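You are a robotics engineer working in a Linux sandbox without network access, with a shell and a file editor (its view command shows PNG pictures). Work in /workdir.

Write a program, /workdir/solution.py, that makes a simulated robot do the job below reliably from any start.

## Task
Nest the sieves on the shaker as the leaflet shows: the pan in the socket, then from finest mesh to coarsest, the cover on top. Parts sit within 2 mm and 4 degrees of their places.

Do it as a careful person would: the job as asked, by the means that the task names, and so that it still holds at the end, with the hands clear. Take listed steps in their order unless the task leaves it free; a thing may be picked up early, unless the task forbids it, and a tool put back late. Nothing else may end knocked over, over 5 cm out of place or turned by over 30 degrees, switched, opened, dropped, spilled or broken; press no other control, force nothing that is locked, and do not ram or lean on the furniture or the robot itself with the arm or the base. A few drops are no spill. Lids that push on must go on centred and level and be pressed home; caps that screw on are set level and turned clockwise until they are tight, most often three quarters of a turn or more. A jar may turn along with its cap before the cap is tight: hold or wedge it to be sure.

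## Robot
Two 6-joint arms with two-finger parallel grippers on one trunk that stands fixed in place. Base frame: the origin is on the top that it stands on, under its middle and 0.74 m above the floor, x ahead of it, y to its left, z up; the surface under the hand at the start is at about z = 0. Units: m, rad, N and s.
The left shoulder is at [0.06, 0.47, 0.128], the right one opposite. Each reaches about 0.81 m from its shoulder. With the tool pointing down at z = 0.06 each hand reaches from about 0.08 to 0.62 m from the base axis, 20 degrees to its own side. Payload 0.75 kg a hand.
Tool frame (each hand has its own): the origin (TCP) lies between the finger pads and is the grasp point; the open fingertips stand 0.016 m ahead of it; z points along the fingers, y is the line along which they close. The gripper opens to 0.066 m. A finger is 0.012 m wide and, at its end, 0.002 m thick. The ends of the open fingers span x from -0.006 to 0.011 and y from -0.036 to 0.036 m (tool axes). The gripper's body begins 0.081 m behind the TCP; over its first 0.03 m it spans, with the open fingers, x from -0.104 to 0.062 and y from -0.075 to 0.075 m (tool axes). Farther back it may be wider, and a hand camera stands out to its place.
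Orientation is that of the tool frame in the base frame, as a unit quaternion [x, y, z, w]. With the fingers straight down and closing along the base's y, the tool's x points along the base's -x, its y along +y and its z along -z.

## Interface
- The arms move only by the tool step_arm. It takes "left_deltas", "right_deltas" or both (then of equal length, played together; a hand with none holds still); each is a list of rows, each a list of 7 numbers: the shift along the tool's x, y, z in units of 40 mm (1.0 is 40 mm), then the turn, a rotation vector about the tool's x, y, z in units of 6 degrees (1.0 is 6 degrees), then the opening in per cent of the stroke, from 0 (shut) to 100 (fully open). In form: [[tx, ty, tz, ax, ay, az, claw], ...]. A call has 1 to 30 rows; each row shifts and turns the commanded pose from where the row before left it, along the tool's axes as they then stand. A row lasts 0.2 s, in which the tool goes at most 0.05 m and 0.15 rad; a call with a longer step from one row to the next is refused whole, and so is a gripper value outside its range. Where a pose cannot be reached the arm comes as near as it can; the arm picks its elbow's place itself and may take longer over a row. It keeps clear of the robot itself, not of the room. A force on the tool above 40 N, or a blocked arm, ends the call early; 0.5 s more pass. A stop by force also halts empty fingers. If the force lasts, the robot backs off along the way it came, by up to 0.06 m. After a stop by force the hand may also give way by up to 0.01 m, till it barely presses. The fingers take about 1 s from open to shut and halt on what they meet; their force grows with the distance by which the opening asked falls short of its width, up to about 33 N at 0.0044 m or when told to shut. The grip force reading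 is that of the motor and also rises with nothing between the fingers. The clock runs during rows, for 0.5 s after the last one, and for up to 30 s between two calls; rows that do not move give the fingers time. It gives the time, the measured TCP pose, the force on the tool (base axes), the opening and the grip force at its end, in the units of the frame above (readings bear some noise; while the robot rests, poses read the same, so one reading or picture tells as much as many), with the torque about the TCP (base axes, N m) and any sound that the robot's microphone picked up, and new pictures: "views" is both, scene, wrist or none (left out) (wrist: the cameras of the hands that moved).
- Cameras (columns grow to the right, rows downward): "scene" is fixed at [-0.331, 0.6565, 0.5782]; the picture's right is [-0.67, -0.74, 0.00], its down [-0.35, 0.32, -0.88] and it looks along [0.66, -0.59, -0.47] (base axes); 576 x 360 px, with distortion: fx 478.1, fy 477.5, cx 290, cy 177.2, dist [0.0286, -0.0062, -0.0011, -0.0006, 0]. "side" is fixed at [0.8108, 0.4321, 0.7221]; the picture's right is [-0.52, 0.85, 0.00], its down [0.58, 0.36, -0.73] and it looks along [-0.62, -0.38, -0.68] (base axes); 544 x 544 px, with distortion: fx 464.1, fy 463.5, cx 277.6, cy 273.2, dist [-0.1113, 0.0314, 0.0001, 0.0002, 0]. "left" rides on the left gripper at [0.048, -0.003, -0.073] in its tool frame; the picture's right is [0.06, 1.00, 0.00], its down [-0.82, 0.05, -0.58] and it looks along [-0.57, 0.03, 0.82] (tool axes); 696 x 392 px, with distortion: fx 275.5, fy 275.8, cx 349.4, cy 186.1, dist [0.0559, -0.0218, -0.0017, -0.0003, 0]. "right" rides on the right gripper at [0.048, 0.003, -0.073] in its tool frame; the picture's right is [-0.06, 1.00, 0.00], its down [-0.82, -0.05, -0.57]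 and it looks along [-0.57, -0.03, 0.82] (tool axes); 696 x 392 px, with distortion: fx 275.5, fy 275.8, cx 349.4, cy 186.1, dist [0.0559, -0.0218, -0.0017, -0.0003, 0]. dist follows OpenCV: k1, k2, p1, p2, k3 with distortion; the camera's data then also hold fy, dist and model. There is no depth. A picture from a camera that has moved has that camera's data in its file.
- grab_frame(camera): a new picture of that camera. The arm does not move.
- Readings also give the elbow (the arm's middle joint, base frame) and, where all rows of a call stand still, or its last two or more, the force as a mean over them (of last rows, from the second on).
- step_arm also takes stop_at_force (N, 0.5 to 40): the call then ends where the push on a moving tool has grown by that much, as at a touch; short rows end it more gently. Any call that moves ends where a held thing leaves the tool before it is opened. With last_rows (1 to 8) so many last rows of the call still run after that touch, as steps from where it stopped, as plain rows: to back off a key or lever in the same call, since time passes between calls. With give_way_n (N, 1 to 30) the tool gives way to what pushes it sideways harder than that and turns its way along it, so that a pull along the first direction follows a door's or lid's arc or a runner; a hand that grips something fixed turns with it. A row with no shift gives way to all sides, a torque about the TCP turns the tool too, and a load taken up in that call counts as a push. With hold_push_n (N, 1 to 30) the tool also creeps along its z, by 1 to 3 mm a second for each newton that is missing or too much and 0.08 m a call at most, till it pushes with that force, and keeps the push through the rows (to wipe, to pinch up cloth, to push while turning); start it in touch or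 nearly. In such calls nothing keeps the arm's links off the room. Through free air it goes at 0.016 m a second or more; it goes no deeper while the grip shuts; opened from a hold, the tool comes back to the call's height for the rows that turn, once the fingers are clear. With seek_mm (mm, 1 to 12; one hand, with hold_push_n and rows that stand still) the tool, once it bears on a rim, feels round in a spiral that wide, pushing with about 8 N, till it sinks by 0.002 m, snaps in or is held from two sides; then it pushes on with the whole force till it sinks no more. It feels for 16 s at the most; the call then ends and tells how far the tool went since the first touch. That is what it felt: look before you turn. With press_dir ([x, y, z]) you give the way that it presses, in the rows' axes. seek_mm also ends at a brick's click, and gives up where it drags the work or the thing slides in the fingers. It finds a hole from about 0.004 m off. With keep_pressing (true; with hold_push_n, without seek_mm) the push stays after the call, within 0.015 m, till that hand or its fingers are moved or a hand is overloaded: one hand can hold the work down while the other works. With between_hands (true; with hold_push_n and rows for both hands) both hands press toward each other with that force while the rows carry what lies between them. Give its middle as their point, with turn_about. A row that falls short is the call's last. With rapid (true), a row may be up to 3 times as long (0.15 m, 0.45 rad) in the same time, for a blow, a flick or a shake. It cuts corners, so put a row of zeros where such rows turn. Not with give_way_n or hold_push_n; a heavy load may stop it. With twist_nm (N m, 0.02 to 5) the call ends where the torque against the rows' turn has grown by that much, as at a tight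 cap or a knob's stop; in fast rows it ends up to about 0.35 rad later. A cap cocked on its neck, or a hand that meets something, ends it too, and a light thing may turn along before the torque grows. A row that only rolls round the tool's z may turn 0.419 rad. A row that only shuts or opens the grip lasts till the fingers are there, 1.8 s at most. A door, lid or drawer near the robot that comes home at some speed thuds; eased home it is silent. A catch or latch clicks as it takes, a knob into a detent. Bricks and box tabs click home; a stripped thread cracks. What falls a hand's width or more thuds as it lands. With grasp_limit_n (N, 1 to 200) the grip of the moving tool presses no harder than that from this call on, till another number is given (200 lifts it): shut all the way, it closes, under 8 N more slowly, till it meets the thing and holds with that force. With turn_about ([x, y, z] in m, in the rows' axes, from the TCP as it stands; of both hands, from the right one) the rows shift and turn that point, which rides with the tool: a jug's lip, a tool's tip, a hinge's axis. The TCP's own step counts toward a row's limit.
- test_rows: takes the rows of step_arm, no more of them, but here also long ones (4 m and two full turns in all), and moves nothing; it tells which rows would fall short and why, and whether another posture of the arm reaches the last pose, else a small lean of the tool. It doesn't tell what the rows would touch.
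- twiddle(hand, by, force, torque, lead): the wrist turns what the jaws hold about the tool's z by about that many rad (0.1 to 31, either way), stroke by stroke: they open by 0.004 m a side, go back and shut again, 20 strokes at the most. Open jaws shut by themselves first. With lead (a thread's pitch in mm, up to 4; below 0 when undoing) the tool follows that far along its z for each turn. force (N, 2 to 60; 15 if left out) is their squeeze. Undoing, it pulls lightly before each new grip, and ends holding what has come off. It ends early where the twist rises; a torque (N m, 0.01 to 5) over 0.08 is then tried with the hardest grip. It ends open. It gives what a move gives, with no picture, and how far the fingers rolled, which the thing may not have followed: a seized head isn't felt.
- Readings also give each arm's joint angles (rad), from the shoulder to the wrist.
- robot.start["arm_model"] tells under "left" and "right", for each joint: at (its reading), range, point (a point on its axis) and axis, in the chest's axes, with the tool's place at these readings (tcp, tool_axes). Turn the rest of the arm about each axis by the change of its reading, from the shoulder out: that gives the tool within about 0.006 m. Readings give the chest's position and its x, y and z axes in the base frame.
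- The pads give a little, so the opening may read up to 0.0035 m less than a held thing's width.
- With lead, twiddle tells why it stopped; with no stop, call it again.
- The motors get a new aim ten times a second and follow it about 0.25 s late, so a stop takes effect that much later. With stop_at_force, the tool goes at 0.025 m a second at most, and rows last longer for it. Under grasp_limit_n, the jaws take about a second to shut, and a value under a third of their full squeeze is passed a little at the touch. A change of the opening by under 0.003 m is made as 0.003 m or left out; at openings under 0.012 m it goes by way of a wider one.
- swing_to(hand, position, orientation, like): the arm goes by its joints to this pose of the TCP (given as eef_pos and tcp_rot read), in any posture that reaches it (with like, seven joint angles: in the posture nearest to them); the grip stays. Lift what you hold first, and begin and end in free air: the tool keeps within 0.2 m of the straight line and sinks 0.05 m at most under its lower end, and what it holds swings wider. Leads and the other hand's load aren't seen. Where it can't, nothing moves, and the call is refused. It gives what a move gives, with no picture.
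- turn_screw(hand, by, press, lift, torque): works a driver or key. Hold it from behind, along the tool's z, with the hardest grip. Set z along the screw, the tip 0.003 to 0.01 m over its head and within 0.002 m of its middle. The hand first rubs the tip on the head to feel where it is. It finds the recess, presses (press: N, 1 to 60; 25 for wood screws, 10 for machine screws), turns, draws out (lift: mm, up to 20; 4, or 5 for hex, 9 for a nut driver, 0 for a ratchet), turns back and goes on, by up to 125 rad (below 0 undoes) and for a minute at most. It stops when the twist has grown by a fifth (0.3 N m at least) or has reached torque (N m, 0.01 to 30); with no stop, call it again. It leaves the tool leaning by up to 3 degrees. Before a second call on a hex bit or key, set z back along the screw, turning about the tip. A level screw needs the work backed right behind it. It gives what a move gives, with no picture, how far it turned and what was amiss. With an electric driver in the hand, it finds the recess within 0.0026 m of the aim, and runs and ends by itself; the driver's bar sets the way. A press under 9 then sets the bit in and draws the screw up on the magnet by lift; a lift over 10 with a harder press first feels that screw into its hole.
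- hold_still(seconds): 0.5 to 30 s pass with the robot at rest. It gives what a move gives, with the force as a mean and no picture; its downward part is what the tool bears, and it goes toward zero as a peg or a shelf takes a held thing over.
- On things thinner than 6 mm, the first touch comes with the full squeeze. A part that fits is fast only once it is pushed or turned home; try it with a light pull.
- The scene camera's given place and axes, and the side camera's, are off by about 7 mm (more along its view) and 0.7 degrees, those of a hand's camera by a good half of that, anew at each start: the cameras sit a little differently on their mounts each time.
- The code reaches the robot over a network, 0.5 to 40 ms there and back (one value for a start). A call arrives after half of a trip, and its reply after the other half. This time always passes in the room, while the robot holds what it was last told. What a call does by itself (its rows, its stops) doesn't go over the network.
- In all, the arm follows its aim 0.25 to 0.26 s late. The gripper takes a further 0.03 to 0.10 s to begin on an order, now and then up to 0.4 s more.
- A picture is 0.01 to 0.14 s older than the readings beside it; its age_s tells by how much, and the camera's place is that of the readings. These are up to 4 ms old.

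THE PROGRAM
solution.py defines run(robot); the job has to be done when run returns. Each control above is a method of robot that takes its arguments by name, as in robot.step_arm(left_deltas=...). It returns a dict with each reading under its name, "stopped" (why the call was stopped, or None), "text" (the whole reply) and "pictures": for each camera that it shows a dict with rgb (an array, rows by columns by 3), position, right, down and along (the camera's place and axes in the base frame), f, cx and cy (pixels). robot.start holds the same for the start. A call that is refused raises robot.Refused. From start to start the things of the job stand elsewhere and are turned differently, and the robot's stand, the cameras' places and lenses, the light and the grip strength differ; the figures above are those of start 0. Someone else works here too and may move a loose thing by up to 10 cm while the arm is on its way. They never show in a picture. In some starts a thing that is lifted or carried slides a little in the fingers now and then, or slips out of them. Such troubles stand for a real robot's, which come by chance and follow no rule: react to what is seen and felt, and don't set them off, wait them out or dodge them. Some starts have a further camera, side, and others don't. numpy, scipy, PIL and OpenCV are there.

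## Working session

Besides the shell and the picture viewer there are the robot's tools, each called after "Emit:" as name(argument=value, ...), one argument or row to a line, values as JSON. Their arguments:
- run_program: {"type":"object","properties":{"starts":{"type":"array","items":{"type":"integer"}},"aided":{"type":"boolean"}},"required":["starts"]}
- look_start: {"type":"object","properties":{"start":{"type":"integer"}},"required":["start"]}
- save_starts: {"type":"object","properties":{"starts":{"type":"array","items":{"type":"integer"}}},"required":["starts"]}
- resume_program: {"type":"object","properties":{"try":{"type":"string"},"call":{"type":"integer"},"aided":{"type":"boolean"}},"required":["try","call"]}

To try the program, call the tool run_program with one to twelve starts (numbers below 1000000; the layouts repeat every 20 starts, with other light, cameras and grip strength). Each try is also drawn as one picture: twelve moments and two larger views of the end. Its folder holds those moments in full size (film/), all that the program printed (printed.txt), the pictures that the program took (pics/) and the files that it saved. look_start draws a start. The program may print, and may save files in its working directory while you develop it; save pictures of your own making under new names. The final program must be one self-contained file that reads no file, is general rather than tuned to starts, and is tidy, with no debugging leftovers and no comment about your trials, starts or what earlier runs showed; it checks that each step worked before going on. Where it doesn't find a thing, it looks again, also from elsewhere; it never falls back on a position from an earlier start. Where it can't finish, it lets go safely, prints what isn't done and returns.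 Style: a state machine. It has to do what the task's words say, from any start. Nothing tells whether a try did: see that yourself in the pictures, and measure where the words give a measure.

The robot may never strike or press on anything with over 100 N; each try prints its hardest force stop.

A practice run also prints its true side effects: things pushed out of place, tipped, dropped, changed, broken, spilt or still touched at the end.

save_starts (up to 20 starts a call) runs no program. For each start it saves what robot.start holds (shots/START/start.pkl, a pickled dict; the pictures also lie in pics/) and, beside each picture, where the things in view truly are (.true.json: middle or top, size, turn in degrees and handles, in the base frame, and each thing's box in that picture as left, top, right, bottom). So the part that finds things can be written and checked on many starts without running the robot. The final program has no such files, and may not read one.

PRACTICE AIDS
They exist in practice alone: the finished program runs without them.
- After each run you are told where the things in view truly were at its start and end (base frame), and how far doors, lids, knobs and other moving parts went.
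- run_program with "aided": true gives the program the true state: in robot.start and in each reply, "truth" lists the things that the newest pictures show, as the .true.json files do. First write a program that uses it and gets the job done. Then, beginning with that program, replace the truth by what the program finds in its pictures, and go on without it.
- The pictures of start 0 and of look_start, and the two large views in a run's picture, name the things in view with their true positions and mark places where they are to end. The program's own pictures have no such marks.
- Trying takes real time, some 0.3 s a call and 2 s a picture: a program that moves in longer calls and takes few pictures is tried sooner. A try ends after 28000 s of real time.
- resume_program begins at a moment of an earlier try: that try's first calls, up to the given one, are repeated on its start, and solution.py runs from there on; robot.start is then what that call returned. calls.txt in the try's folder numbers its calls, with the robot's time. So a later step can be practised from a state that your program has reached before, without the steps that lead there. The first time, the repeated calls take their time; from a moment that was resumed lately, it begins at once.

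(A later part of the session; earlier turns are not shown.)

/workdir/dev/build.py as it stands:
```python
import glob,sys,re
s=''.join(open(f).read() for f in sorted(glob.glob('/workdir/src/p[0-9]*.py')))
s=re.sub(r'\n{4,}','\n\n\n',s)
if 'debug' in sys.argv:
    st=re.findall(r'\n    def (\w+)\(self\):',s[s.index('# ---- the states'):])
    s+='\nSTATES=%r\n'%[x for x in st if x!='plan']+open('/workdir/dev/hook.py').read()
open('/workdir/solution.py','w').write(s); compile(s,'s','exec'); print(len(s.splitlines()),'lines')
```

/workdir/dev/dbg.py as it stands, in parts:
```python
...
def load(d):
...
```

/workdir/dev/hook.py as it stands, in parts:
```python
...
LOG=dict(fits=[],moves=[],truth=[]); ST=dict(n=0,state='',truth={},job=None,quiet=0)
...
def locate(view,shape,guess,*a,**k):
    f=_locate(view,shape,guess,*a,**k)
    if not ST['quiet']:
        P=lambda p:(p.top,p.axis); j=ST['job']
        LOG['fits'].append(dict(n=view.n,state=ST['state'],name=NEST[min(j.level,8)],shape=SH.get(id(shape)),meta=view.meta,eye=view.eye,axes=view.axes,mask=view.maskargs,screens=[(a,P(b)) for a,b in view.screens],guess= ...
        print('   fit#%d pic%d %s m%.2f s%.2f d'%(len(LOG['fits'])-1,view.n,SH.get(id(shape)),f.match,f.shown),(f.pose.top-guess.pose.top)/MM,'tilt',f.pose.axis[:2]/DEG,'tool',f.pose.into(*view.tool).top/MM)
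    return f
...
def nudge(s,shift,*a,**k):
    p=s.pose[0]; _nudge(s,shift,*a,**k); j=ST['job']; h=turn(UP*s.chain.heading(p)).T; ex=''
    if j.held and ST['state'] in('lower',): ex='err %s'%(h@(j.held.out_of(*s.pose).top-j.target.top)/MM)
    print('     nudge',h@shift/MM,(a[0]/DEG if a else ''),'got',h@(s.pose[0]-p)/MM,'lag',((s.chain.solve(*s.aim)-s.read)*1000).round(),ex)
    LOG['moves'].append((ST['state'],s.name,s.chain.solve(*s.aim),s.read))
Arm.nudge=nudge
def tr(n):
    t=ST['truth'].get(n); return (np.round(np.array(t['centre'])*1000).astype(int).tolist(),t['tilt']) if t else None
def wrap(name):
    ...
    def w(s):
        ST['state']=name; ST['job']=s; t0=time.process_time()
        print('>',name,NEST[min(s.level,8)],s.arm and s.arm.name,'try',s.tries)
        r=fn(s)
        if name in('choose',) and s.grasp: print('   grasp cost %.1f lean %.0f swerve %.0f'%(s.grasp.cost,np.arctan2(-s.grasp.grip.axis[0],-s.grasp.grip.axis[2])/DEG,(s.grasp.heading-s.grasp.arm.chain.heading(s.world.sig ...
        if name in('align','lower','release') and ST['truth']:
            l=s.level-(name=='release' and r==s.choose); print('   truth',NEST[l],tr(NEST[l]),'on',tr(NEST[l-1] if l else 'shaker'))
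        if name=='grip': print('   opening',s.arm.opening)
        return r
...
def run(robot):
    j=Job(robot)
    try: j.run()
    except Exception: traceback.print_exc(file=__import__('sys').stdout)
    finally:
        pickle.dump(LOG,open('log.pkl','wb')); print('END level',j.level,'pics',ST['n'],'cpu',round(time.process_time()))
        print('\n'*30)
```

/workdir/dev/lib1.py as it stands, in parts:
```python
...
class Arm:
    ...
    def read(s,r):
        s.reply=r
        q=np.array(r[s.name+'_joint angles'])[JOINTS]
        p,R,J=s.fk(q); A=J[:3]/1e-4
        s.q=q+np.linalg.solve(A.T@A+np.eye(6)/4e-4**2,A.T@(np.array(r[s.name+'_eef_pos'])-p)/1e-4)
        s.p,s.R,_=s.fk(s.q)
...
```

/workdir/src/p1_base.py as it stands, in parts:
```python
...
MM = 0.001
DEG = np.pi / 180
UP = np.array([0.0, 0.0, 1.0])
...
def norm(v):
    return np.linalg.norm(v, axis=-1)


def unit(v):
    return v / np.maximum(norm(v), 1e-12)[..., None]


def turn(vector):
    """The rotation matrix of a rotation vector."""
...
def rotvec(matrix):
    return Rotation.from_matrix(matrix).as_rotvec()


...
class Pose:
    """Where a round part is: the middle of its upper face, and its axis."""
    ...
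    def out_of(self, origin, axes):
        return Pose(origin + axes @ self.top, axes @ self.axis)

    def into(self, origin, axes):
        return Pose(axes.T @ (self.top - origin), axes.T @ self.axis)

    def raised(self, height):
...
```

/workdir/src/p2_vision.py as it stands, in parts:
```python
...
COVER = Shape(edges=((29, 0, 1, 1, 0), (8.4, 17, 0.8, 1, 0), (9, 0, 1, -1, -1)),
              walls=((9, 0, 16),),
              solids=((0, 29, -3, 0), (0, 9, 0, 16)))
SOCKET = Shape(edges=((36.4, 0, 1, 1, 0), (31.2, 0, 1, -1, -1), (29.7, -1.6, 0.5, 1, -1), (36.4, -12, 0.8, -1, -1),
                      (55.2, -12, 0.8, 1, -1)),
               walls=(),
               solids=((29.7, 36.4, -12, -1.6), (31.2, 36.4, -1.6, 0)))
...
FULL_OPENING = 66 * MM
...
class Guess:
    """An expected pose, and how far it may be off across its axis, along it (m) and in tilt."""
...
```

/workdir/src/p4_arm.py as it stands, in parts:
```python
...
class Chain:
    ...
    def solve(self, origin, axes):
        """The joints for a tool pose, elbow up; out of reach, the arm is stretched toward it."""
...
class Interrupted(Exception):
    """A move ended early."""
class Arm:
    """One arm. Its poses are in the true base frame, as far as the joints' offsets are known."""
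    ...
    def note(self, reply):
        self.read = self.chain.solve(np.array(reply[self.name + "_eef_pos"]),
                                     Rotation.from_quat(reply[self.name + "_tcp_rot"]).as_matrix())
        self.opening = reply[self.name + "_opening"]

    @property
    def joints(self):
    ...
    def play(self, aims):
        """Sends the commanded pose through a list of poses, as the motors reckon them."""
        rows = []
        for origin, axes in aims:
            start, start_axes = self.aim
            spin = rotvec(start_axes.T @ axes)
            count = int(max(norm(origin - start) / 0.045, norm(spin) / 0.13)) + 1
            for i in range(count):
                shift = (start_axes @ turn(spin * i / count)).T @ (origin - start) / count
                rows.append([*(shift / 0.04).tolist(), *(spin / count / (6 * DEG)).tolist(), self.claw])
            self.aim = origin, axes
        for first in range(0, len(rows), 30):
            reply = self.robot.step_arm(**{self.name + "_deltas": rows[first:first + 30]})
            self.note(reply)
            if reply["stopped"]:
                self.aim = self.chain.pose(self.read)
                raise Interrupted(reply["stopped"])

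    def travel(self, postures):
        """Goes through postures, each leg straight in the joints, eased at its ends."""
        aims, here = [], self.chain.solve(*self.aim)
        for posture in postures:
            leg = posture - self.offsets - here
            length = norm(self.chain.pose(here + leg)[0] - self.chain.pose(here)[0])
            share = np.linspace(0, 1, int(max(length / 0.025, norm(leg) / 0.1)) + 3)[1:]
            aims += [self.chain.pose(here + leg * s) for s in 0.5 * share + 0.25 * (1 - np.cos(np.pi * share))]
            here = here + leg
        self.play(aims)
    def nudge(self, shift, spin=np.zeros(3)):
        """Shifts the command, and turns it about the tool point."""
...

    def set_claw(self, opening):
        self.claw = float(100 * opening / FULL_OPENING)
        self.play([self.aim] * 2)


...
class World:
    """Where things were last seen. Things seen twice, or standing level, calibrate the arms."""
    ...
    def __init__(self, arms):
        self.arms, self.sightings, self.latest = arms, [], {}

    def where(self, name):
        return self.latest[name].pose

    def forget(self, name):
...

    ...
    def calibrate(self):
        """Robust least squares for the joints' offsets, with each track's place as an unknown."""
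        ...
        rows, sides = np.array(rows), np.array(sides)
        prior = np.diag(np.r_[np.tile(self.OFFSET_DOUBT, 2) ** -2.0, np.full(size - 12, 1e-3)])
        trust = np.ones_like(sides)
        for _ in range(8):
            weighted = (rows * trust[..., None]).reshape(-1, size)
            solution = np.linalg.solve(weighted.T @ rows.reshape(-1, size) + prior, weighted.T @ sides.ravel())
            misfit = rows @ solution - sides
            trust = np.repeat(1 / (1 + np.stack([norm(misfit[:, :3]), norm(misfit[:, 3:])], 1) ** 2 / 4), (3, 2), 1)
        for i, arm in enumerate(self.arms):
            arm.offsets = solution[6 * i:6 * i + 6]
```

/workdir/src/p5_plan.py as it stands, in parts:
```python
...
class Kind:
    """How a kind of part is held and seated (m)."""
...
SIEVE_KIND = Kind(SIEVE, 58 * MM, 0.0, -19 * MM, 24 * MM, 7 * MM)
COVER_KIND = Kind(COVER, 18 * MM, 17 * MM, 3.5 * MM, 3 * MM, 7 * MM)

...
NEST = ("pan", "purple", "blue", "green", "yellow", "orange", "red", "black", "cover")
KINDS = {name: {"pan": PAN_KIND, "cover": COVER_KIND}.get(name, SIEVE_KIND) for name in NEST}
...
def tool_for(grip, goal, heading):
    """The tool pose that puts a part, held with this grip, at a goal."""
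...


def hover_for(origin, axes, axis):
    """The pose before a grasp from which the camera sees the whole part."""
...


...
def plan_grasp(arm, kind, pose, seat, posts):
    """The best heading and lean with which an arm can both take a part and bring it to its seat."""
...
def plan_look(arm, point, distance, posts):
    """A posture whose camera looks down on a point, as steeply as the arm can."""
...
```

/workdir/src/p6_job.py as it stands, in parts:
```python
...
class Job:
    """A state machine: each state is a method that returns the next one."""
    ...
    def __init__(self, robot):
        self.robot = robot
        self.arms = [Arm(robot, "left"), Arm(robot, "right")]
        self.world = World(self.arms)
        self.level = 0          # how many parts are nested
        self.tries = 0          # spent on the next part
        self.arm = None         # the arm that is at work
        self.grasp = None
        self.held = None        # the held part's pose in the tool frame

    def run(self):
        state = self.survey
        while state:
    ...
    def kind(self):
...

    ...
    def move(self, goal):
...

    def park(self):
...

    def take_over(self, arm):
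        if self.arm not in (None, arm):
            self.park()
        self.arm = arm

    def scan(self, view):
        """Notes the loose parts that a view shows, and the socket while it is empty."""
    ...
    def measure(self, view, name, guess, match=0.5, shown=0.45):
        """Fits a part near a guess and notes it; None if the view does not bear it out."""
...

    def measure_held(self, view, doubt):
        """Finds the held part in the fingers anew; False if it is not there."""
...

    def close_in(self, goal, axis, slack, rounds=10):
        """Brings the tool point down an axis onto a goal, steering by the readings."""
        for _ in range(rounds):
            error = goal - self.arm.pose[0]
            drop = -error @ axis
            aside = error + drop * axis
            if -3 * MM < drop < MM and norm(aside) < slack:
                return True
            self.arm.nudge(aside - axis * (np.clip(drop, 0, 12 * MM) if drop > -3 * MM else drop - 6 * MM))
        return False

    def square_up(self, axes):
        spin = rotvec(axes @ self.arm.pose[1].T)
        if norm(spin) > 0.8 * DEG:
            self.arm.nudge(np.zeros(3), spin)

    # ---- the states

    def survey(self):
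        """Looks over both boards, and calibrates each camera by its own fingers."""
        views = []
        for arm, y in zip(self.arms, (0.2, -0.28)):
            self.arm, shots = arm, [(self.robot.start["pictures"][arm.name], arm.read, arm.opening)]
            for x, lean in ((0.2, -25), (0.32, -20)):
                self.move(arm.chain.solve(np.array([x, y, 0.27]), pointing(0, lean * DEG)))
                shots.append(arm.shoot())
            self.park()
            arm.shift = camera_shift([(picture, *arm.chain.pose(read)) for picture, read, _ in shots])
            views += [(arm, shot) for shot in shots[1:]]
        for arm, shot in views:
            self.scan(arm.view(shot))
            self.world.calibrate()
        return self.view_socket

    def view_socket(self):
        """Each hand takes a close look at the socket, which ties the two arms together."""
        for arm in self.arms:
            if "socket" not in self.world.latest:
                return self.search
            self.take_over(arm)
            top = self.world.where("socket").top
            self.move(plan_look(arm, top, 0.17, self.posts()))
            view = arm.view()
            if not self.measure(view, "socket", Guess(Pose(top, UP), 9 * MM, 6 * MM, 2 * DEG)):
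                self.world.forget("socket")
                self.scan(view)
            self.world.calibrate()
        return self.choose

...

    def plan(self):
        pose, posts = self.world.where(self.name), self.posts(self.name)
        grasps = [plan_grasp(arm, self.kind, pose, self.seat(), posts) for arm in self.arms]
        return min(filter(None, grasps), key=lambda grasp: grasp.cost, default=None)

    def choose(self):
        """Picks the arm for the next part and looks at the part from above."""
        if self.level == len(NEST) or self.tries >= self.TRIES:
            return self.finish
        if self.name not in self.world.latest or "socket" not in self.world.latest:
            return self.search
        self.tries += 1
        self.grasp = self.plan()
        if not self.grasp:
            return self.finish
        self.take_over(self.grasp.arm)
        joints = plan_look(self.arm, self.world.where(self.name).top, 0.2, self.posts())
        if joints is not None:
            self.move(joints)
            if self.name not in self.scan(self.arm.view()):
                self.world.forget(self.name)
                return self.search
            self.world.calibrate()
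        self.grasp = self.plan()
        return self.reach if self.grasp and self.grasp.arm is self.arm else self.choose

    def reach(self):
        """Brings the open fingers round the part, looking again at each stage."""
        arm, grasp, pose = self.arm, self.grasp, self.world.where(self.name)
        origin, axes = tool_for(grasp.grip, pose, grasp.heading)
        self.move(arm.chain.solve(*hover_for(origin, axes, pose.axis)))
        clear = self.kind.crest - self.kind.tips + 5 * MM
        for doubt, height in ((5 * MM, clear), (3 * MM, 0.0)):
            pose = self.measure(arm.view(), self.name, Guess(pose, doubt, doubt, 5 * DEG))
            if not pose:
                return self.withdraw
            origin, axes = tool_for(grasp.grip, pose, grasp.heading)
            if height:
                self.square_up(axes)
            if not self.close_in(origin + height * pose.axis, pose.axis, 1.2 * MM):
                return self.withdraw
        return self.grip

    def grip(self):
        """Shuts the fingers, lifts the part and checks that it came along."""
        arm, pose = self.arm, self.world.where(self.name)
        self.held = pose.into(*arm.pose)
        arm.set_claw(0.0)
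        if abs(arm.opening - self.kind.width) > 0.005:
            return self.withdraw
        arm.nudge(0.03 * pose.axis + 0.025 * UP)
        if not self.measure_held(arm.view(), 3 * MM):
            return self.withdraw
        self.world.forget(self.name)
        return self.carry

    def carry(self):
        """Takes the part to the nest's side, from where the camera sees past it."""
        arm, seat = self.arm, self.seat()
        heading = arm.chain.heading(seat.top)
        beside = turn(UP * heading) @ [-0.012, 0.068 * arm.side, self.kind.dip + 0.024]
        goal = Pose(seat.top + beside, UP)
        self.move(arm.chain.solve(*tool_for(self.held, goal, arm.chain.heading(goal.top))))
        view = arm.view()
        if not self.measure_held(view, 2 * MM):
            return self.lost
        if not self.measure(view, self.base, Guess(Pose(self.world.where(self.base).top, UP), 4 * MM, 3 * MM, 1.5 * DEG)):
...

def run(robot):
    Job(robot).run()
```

View /workdir/tmp/a.png

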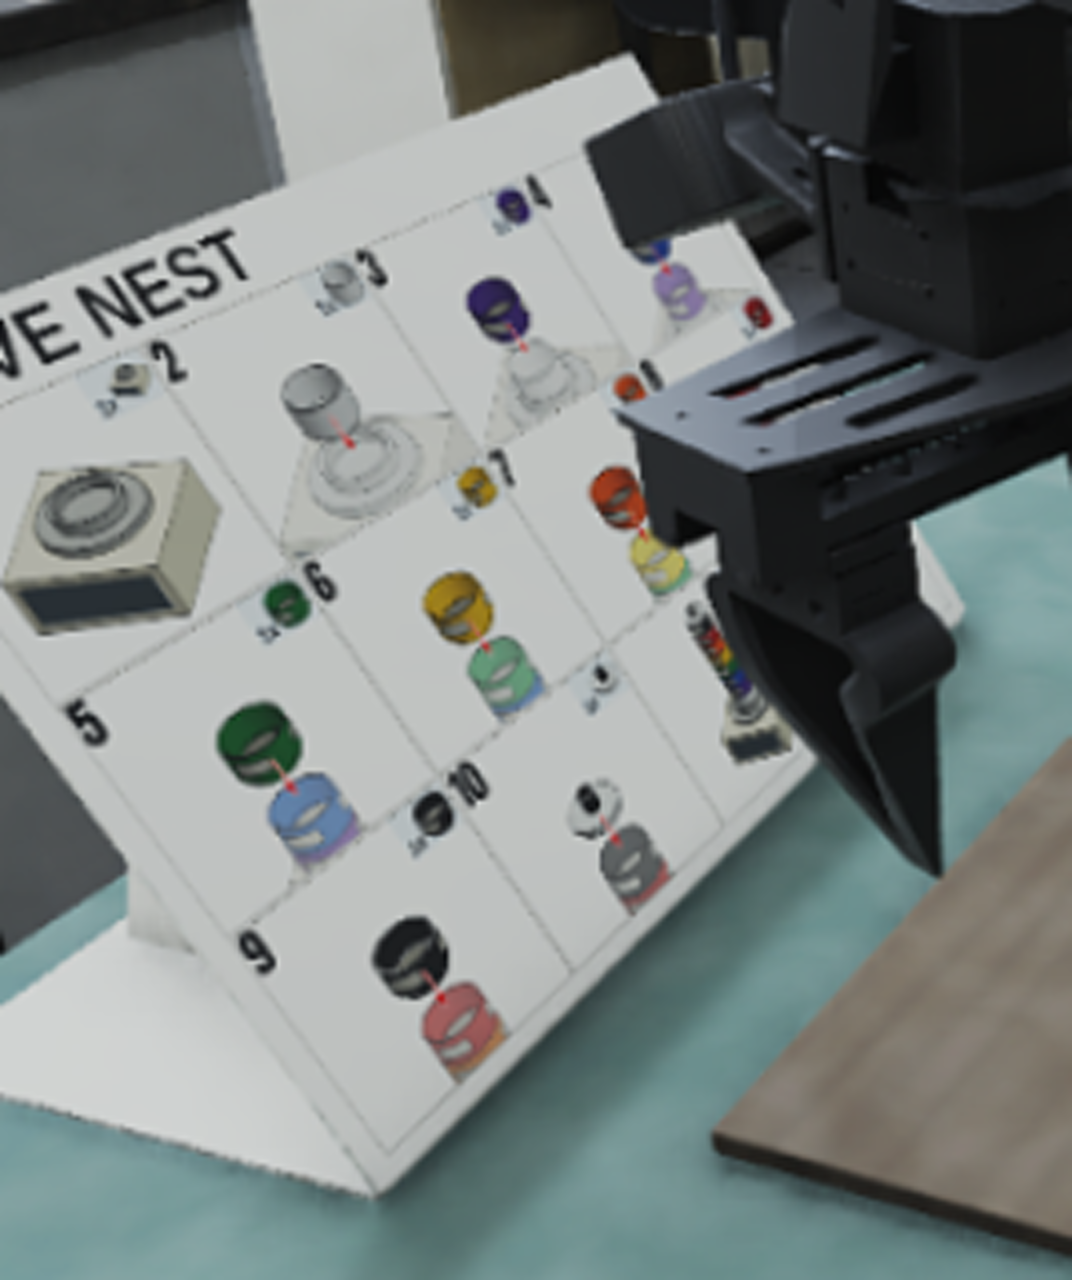

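```bash
cd /workdir && cp -r src tmp/src_v1 && python3 - <<'E'
import re
s=open('src/p4_arm.py').read()
s=s.replace('''        self.opening = reply[self.name + "_opening"]
''','''        self.opening = reply[self.name + "_opening"]
        self.angles = reply[self.name + "_joint angles"]
''')
s=s.replace('''            if reply["stopped"]:
                self.aim = self.chain.pose(self.read)
                raise Interrupted(reply["stopped"])
''','''            if reply["stopped"]:
                self.aim = self.chain.pose(self.read)
                raise Interrupted(reply["stopped"])

    def resume(self):
        """After a stop, gives the motors a command that is known again."""
        origin, axes = self.aim
        try:
            self.note(self.robot.swing_to(hand=self.name, position=origin.tolist(), like=self.angles,
                                          orientation=Rotation.from_matrix(axes).as_quat().tolist()))
        except self.robot.Refused:
            self.aim = self.chain.pose(self.read)
''')
s=s.replace('''    def set_claw(self, opening):''','''    def square_up(self, axes):
        spin = rotvec(axes @ self.pose[1].T)
        if norm(spin) > 0.8 * DEG:
            self.nudge(np.zeros(3), spin)

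    def rise_to(self, height):
        """Goes straight up until the tool point is at least about that high."""
        for _ in range(3):
            short = height - self.pose[0][2]
            if short > 3 * MM:
                self.nudge(UP * min(short + 8 * MM, 0.1))

    def close_in(self, goal, axis, slack, pace):
        """Brings the tool point down an axis onto a goal, by the readings; False if it is held up.

        The joints stick, so the steps shrink toward the goal, and grow sideways while nothing moves.
        """
        pressed, urge = 0.0, 1.0
        for _ in range(30):
            before = self.pose[0]
            drop = (before - goal) @ axis
            aside = goal - before + drop * axis
            if drop < 0.7 * MM and norm(aside) < slack:
                return True
            centred = norm(aside) < 1.5 * slack + 0.25 * drop
            step = np.clip(0.55 * drop, 1.2 * MM, pace) if centred and drop >= 0.7 * MM else 0.0
            self.nudge(unit(aside) * min(urge * norm(aside), max(norm(aside), 1.2 * MM)) - step * axis)
            moved = self.pose[0] - before
            urge = min(urge + 1, 3) if moved @ unit(aside) < 0.3 * norm(aside) and norm(aside) > slack else 1.0
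            pressed = pressed + step if -moved @ axis < 0.25 * step else 0.0 if step else pressed
            if pressed > 2 * pace:
                return False
        return drop < 2 * MM and norm(aside) < 3 * slack

    def set_claw(self, opening):''')
s=s.replace('''        self.arms, self.sightings, self.latest = arms, [], {}

    def where(self, name):
        return self.latest[name].pose
''','''        self.arms, self.sightings, self.latest, self.places = arms, [], {}, {}

    def where(self, name):
        """A thing's pose as last seen."""
        return self.latest[name].pose

    def place(self, name):
        """A thing's top by all its sightings together."""
        return self.places.get(self.latest[name].track, self.where(name).top)
''')
s=s.replace('''        for i, arm in enumerate(self.arms):
            arm.offsets = solution[6 * i:6 * i + 6]
''','''        for i, arm in enumerate(self.arms):
            arm.offsets = solution[6 * i:6 * i + 6]
        self.places = dict(zip(tracks, solution[12:].reshape(-1, 3)))
''')
open('src/p4_arm.py','w').write(s)

s=open('src/p5_plan.py').read()
s=s.replace("COVER_KIND = Kind(COVER, 18 * MM, 17 * MM, 3.5 * MM, 3 * MM, 7 * MM)","COVER_KIND = Kind(COVER, 18 * MM, 17 * MM, 4.5 * MM, 3 * MM, 7 * MM)")
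open('src/p5_plan.py','w').write(s)

s=open('src/p6_job.py').read()
a=s.index('    def close_in(self'); b=s.index('    # ---- the states')
s=s[:a]+'''    def steer_held(self, top, slack, pace):
        """Lowers the held part until its upper face is at a point."""
        return self.arm.close_in(top - self.arm.pose[1] @ self.held.top, UP, slack, pace)

    def let_go(self):
        """Opens the fingers a little, rises clear of the part and draws back to see all of it."""
        arm, self.held = self.arm, None
        arm.set_claw(min(self.kind.width + 0.014, FULL_OPENING))
        arm.rise_to(arm.pose[0][2] + self.kind.crest - self.kind.tips + 0.01)
        arm.claw = 100.0
        arm.nudge(0.005 * UP - 0.025 * arm.pose[1][:, 2])

'''+s[b:]
s=s.replace('''        self.held = None        # the held part's pose in the tool frame
''','''        self.held = None        # the held part's pose in the tool frame
        self.source = None      # where it was taken from
        self.target = None      # where it is to sit
''')
a=s.index('    def reach(self'); b=s.index('def run(robot)')
s=s[:a]+'''    def reach(self):
        """Brings the open fingers round the part, looking again at each stage."""
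        arm, grasp, pose = self.arm, self.grasp, self.world.where(self.name)
        origin, axes = hover_for(*tool_for(grasp.grip, pose, grasp.heading), pose.axis)
        self.move(arm.chain.solve(origin, axes))
        arm.rise_to(origin[2] - 6 * MM)
        clear = self.kind.crest - self.kind.tips + 7 * MM
        for doubt, height, slack in ((5 * MM, clear, 1.5 * MM), (3 * MM, 0.0, MM)):
            pose = self.measure(arm.view(), self.name, Guess(pose, doubt, doubt, 5 * DEG))
            if not pose:
                return self.withdraw
            origin, axes = tool_for(grasp.grip, pose, grasp.heading)
            if height:
                arm.square_up(axes)
            if not arm.close_in(origin + height * pose.axis, pose.axis, slack, 10 * MM):
                return self.withdraw
        return self.grip

    def grip(self):
        """Shuts the fingers, lifts the part and checks that it came along."""
        arm, self.source = self.arm, self.world.where(self.name)
        self.held = self.source.into(*arm.pose)
        arm.set_claw(0.0)
        if abs(arm.opening - self.kind.width) > 0.005:
            return self.withdraw
        self.world.forget(self.name)
        arm.rise_to(arm.pose[0][2] + 0.045)
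        return self.carry if self.measure_held(arm.view(), 3 * MM) else self.lost

    def carry(self):
        """Takes the part to the nest's side, from where the camera sees past it."""
        arm, seat = self.arm, self.seat()
        heading = arm.chain.heading(seat.top)
        goal = Pose(seat.top + turn(UP * heading) @ [-0.012, 0.068 * arm.side, self.kind.dip + 0.024], UP)
        origin, axes = tool_for(self.held, goal, arm.chain.heading(goal.top))
        self.move(arm.chain.solve(origin, axes))
        arm.rise_to(origin[2] - 3 * MM)
        view = arm.view()
        if not self.measure_held(view, 2 * MM):
            return self.lost
        guess = Guess(Pose(self.world.where(self.base).top, UP), 4 * MM, 3 * MM, 1.5 * DEG)
        if not self.measure(view, self.base, guess):
            self.tries += 1
            return self.carry if self.tries % 2 else self.set_down
        self.world.calibrate()
        return self.align

    def align(self):
        """Centres the part just over its seat, by what shows of the rim below it."""
        arm, seat, held = self.arm, self.seat(), self.held
        origin, axes = tool_for(held, seat, arm.chain.heading(seat.top))
        arm.rise_to(origin[2] + self.kind.dip + 0.021)
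        arm.nudge((origin - arm.pose[0]) * [1, 1, 0], rotvec(axes @ arm.pose[1].T))
        arm.square_up(axes)
        self.steer_held(seat.top + (self.kind.dip + 0.009) * UP, 1.2 * MM, 6 * MM)
        view = arm.view()
        if not self.measure_held(view, MM):
            return self.lost
        if self.held.out_of(*arm.pose).axis[2] < np.cos(2.5 * DEG):
            return self.retry
        below = Guess(Pose(self.world.where(self.base).top, UP), 1.5 * MM, 0.3 * MM, 0.3 * DEG)
        fit = locate(view, KINDS[self.base].shape if self.level else SOCKET, below)
        # Each part has play in the next; some of it is used to keep the nest over the socket's axis.
        astray = (self.world.place(self.base) - self.world.place("socket")) * [1, 1, 0]
        upright = -unit(astray) * min(0.5 * norm(astray), 0.6 * MM)
        self.target = Pose((fit.pose if fit.match > 0.4 else below.pose).top + upright + self.kind.rise * UP, UP)
        return self.lower

    def lower(self):
        """Lowers the part into its seat, without bearing on the nest."""
        top = self.target.top
        if self.steer_held(top + (self.kind.dip + 0.002) * UP, 0.8 * MM, 3 * MM):
            self.steer_held(top + MM * UP, 0.35 * MM, 3 * MM)
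        if not self.measure_held(self.arm.view(), MM):
            return self.lost
        pose = self.held.out_of(*self.arm.pose)
        return self.release if pose.top[2] - top[2] < 3.5 * MM and pose.axis[2] > np.cos(4 * DEG) else self.retry

    def retry(self):
        """Lifts a part that did not go in, for another try."""
        self.tries += 1
        self.arm.rise_to(self.arm.pose[0][2] + 0.03)
        return self.carry if self.tries < self.TRIES else self.set_down

    def release(self):
        """Lets go and checks that the part sits level in its place."""
        self.let_go()
        return self.accept if self.seated(self.arm.view()) else self.inspect

    def accept(self):
        self.level, self.tries = self.level + 1, 0
        self.world.calibrate()
        return self.choose

    def inspect(self):
        """Looks at the nest after a mishap: the part may sit on it, and those below may be gone."""
        self.tries += 1
        self.move_to_see(self.seat().top, 0.17)
        view = self.arm.view()
        if self.seated(view):
            return self.accept
        if self.name in self.world.latest:
            return self.choose
        while not self.measure(view, self.base, Guess(self.world.where(self.base), 5 * MM, 3 * MM, 2 * DEG)):
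            self.world.forget(self.base)
            if not self.level:
                return self.search
            self.level -= 1
        return self.choose

    def withdraw(self):
        """Opens the fingers and rises, to look for the part again."""
        self.held = None
        self.arm.set_claw(FULL_OPENING)
        self.arm.rise_to(self.arm.pose[0][2] + 0.04)
        return self.choose

    def lost(self):
        """The part is not in the fingers as it should be."""
        if self.arm.opening > self.kind.width - 0.008:
            return self.set_down
        print("The", self.name, "part has left the fingers.")
        self.withdraw()
        return self.inspect

    def set_down(self):
        """Puts the held part back where it was taken from."""
        arm = self.arm
        origin, axes = tool_for(self.held, self.source, self.grasp.heading)
        self.move(arm.chain.solve(origin + 0.045 * UP, axes))
        arm.close_in(origin + MM * UP, UP, 1.5 * MM, 6 * MM)
        self.let_go()
        self.measure(arm.view(), self.name, Guess(self.source, 5 * MM, 5 * MM, 8 * DEG))
        return self.inspect

    def recover(self):
        """Rises after a move that was stopped."""
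        self.tries += 1
        if self.tries > 2 * self.TRIES:
            print("Not nested:", ", ".join(NEST[self.level:]))
            return None
        if self.held and self.arm.opening < self.kind.width - 0.008:
            self.arm.set_claw(FULL_OPENING)
        self.arm.rise_to(self.arm.pose[0][2] + 0.03)
        self.arm.resume()
        if self.held and self.arm.claw == 0:
            return self.retry
        self.held = None
        return self.inspect if "socket" in self.world.latest else self.search

    def finish(self):
        if self.arm:
            self.park()
        if self.level < len(NEST):
            print("Not nested:", ", ".join(NEST[self.level:]))


'''+s[b:]
s=s.replace('''    def take_over(self, arm):''','''    def move_to_see(self, point, distance):
        joints = plan_look(self.arm, point, distance, self.posts())
        if joints is not None:
            self.move(joints)

    def take_over(self, arm):''')
s=s.replace('''            self.move(plan_look(arm, top, 0.17, self.posts()))
''','''            self.move_to_see(top, 0.17)
''')
s=s.replace('''        joints = plan_look(self.arm, self.world.where(self.name).top, 0.2, self.posts())
        if joints is not None:
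            self.move(joints)
            if self.name not in self.scan(self.arm.view()):
                self.world.forget(self.name)
                return self.search
            self.world.calibrate()
''','''        pose = self.world.where(self.name)
        self.move_to_see(pose.top, 0.2)
        view = self.arm.view()
        if self.name not in self.scan(view) and not self.measure(view, self.name, Guess(pose, 6 * MM, 6 * MM, 6 * DEG)):
            self.world.forget(self.name)
            return self.search
        self.world.calibrate()
''')
s=s.replace('''    def steer_held(self''','''    def seated(self, view):
        """Looks for the part on the nest; whether it sits level and fully down there."""
        seat = self.seat()
        pose = (self.measure(view, self.name, Guess(seat, 3 * MM, 3 * MM, 3 * DEG))
                or self.measure(view, self.name, Guess(seat.raised(0.006), 9 * MM, 6 * MM, 12 * DEG)))
        if not pose:
            return False
        error = pose.top - seat.top
        return abs(error[2]) < 3.5 * MM and norm(error[:2]) < 6 * MM and pose.axis[2] > np.cos(3.2 * DEG)

    def steer_held(self''')
s=s.replace('''    def plan(self):
        pose, posts = self.world.where(self.name), self.posts(self.name)
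        grasps = [plan_grasp(arm, self.kind, pose, self.seat(), posts) for arm in self.arms]
        return min(filter(None, grasps), key=lambda grasp: grasp.cost, default=None)

''','')
s=s.replace('''    def seated(self, view):''','''    def plan(self):
        pose, posts = self.world.where(self.name), self.posts(self.name)
        grasps = [plan_grasp(arm, self.kind, pose, self.seat(), posts) for arm in self.arms]
        return min(filter(None, grasps), key=lambda grasp: grasp.cost, default=None)

    def seated(self, view):''')
open('src/p6_job.py','w').write(s)

h=open('dev/hook.py').read()
h=h.replace('''    LOG['moves'].append((ST['state'],s.name,s.chain.solve(*s.aim),s.read))
''','')
h=h.replace('''def tr(n):''','''_play=Arm.play
def play(s,aims):
    r0=s.read; a0=s.chain.solve(*s.aim); way=[s.chain.solve(*a) for a in aims[-3:]]
    try: _play(s,aims)
    finally: LOG['moves'].append(dict(state=ST['state'],arm=s.name,a0=a0,r0=r0,aim=s.chain.solve(*s.aim),read=s.read,way=way,n=len(aims),held=bool(ST['job'].held),off=s.offsets))
Arm.play=play
_travel=Arm.travel
def travel(s,ps):
    _travel(s,ps); print('     travel',len(ps),'to',s.chain.pose(ps[-1])[0]/MM,'short',(s.pose[0]-s.chain.pose(ps[-1])[0])/MM)
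Arm.travel=travel
_record=World.record
def record(s,name,view,pose,*a,**k):
    _record(s,name,view,pose,*a,**k); x=s.sightings[-1]
    LOG.setdefault('sight',[]).append(dict(name=name,arm=x.arm.name,read=x.read,seen=(x.seen.top,x.seen.axis),track=x.track,upright=x.upright,n=view.n,state=ST['state'],level=ST['job'].level,shift=x.arm.shift))
World.record=record
def tr(n):''')
h=h.replace('''        if name in('align','lower','release') and ST['truth']:
            l=s.level-(name=='release' and r==s.choose); print('   truth',NEST[l],tr(NEST[l]),'on',tr(NEST[l-1] if l else 'shaker'))''','''        if name in('align','lower','release') and ST['truth']:
            l=s.level; print('   truth',NEST[l],tr(NEST[l]),'on',tr(NEST[l-1] if l else 'shaker'))
        if name=='accept': print('   astray est',(s.world.place(s.base)-s.world.place('socket'))/MM,'socket',s.world.place('socket')/MM)''')
h=h.replace("    j=Job(robot)\n","    j=Job(robot); ST['job']=j; LOG['start']={k:({c:{a:b for a,b in p.items() if a!='rgb'} for c,p in v.items()} if k=='pictures' else v) for k,v in robot.start.items()}\n")
open('dev/hook.py','w').write(h)
E
python3 dev/build.py debug && python3 -c "
import pickle;d=pickle.load(open('/workdir/shots/2/start.pkl','rb'));print(d.keys());print(d['left_joint angles'])"
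```

```text
1320 lines
dict_keys(['stopped', 'text', 'time_s', 'left_eef_pos', 'left_tcp_rot', 'left_wrist_force', 'left_torque', 'left_opening', 'left_gripper_force', 'left_joint angles', 'left_elbow', 'right_eef_pos', 'right_tcp_rot', 'right_wrist_force', 'right_torque', 'right_opening', 'right_gripper_force', 'right_joint angles', 'right_elbow', 'chest position', 'chest axes', 'pictures', 'arm_model'])
[0.88, 0.161, 0.0, 1.236, -0.002, 1.758, 0.878]
```

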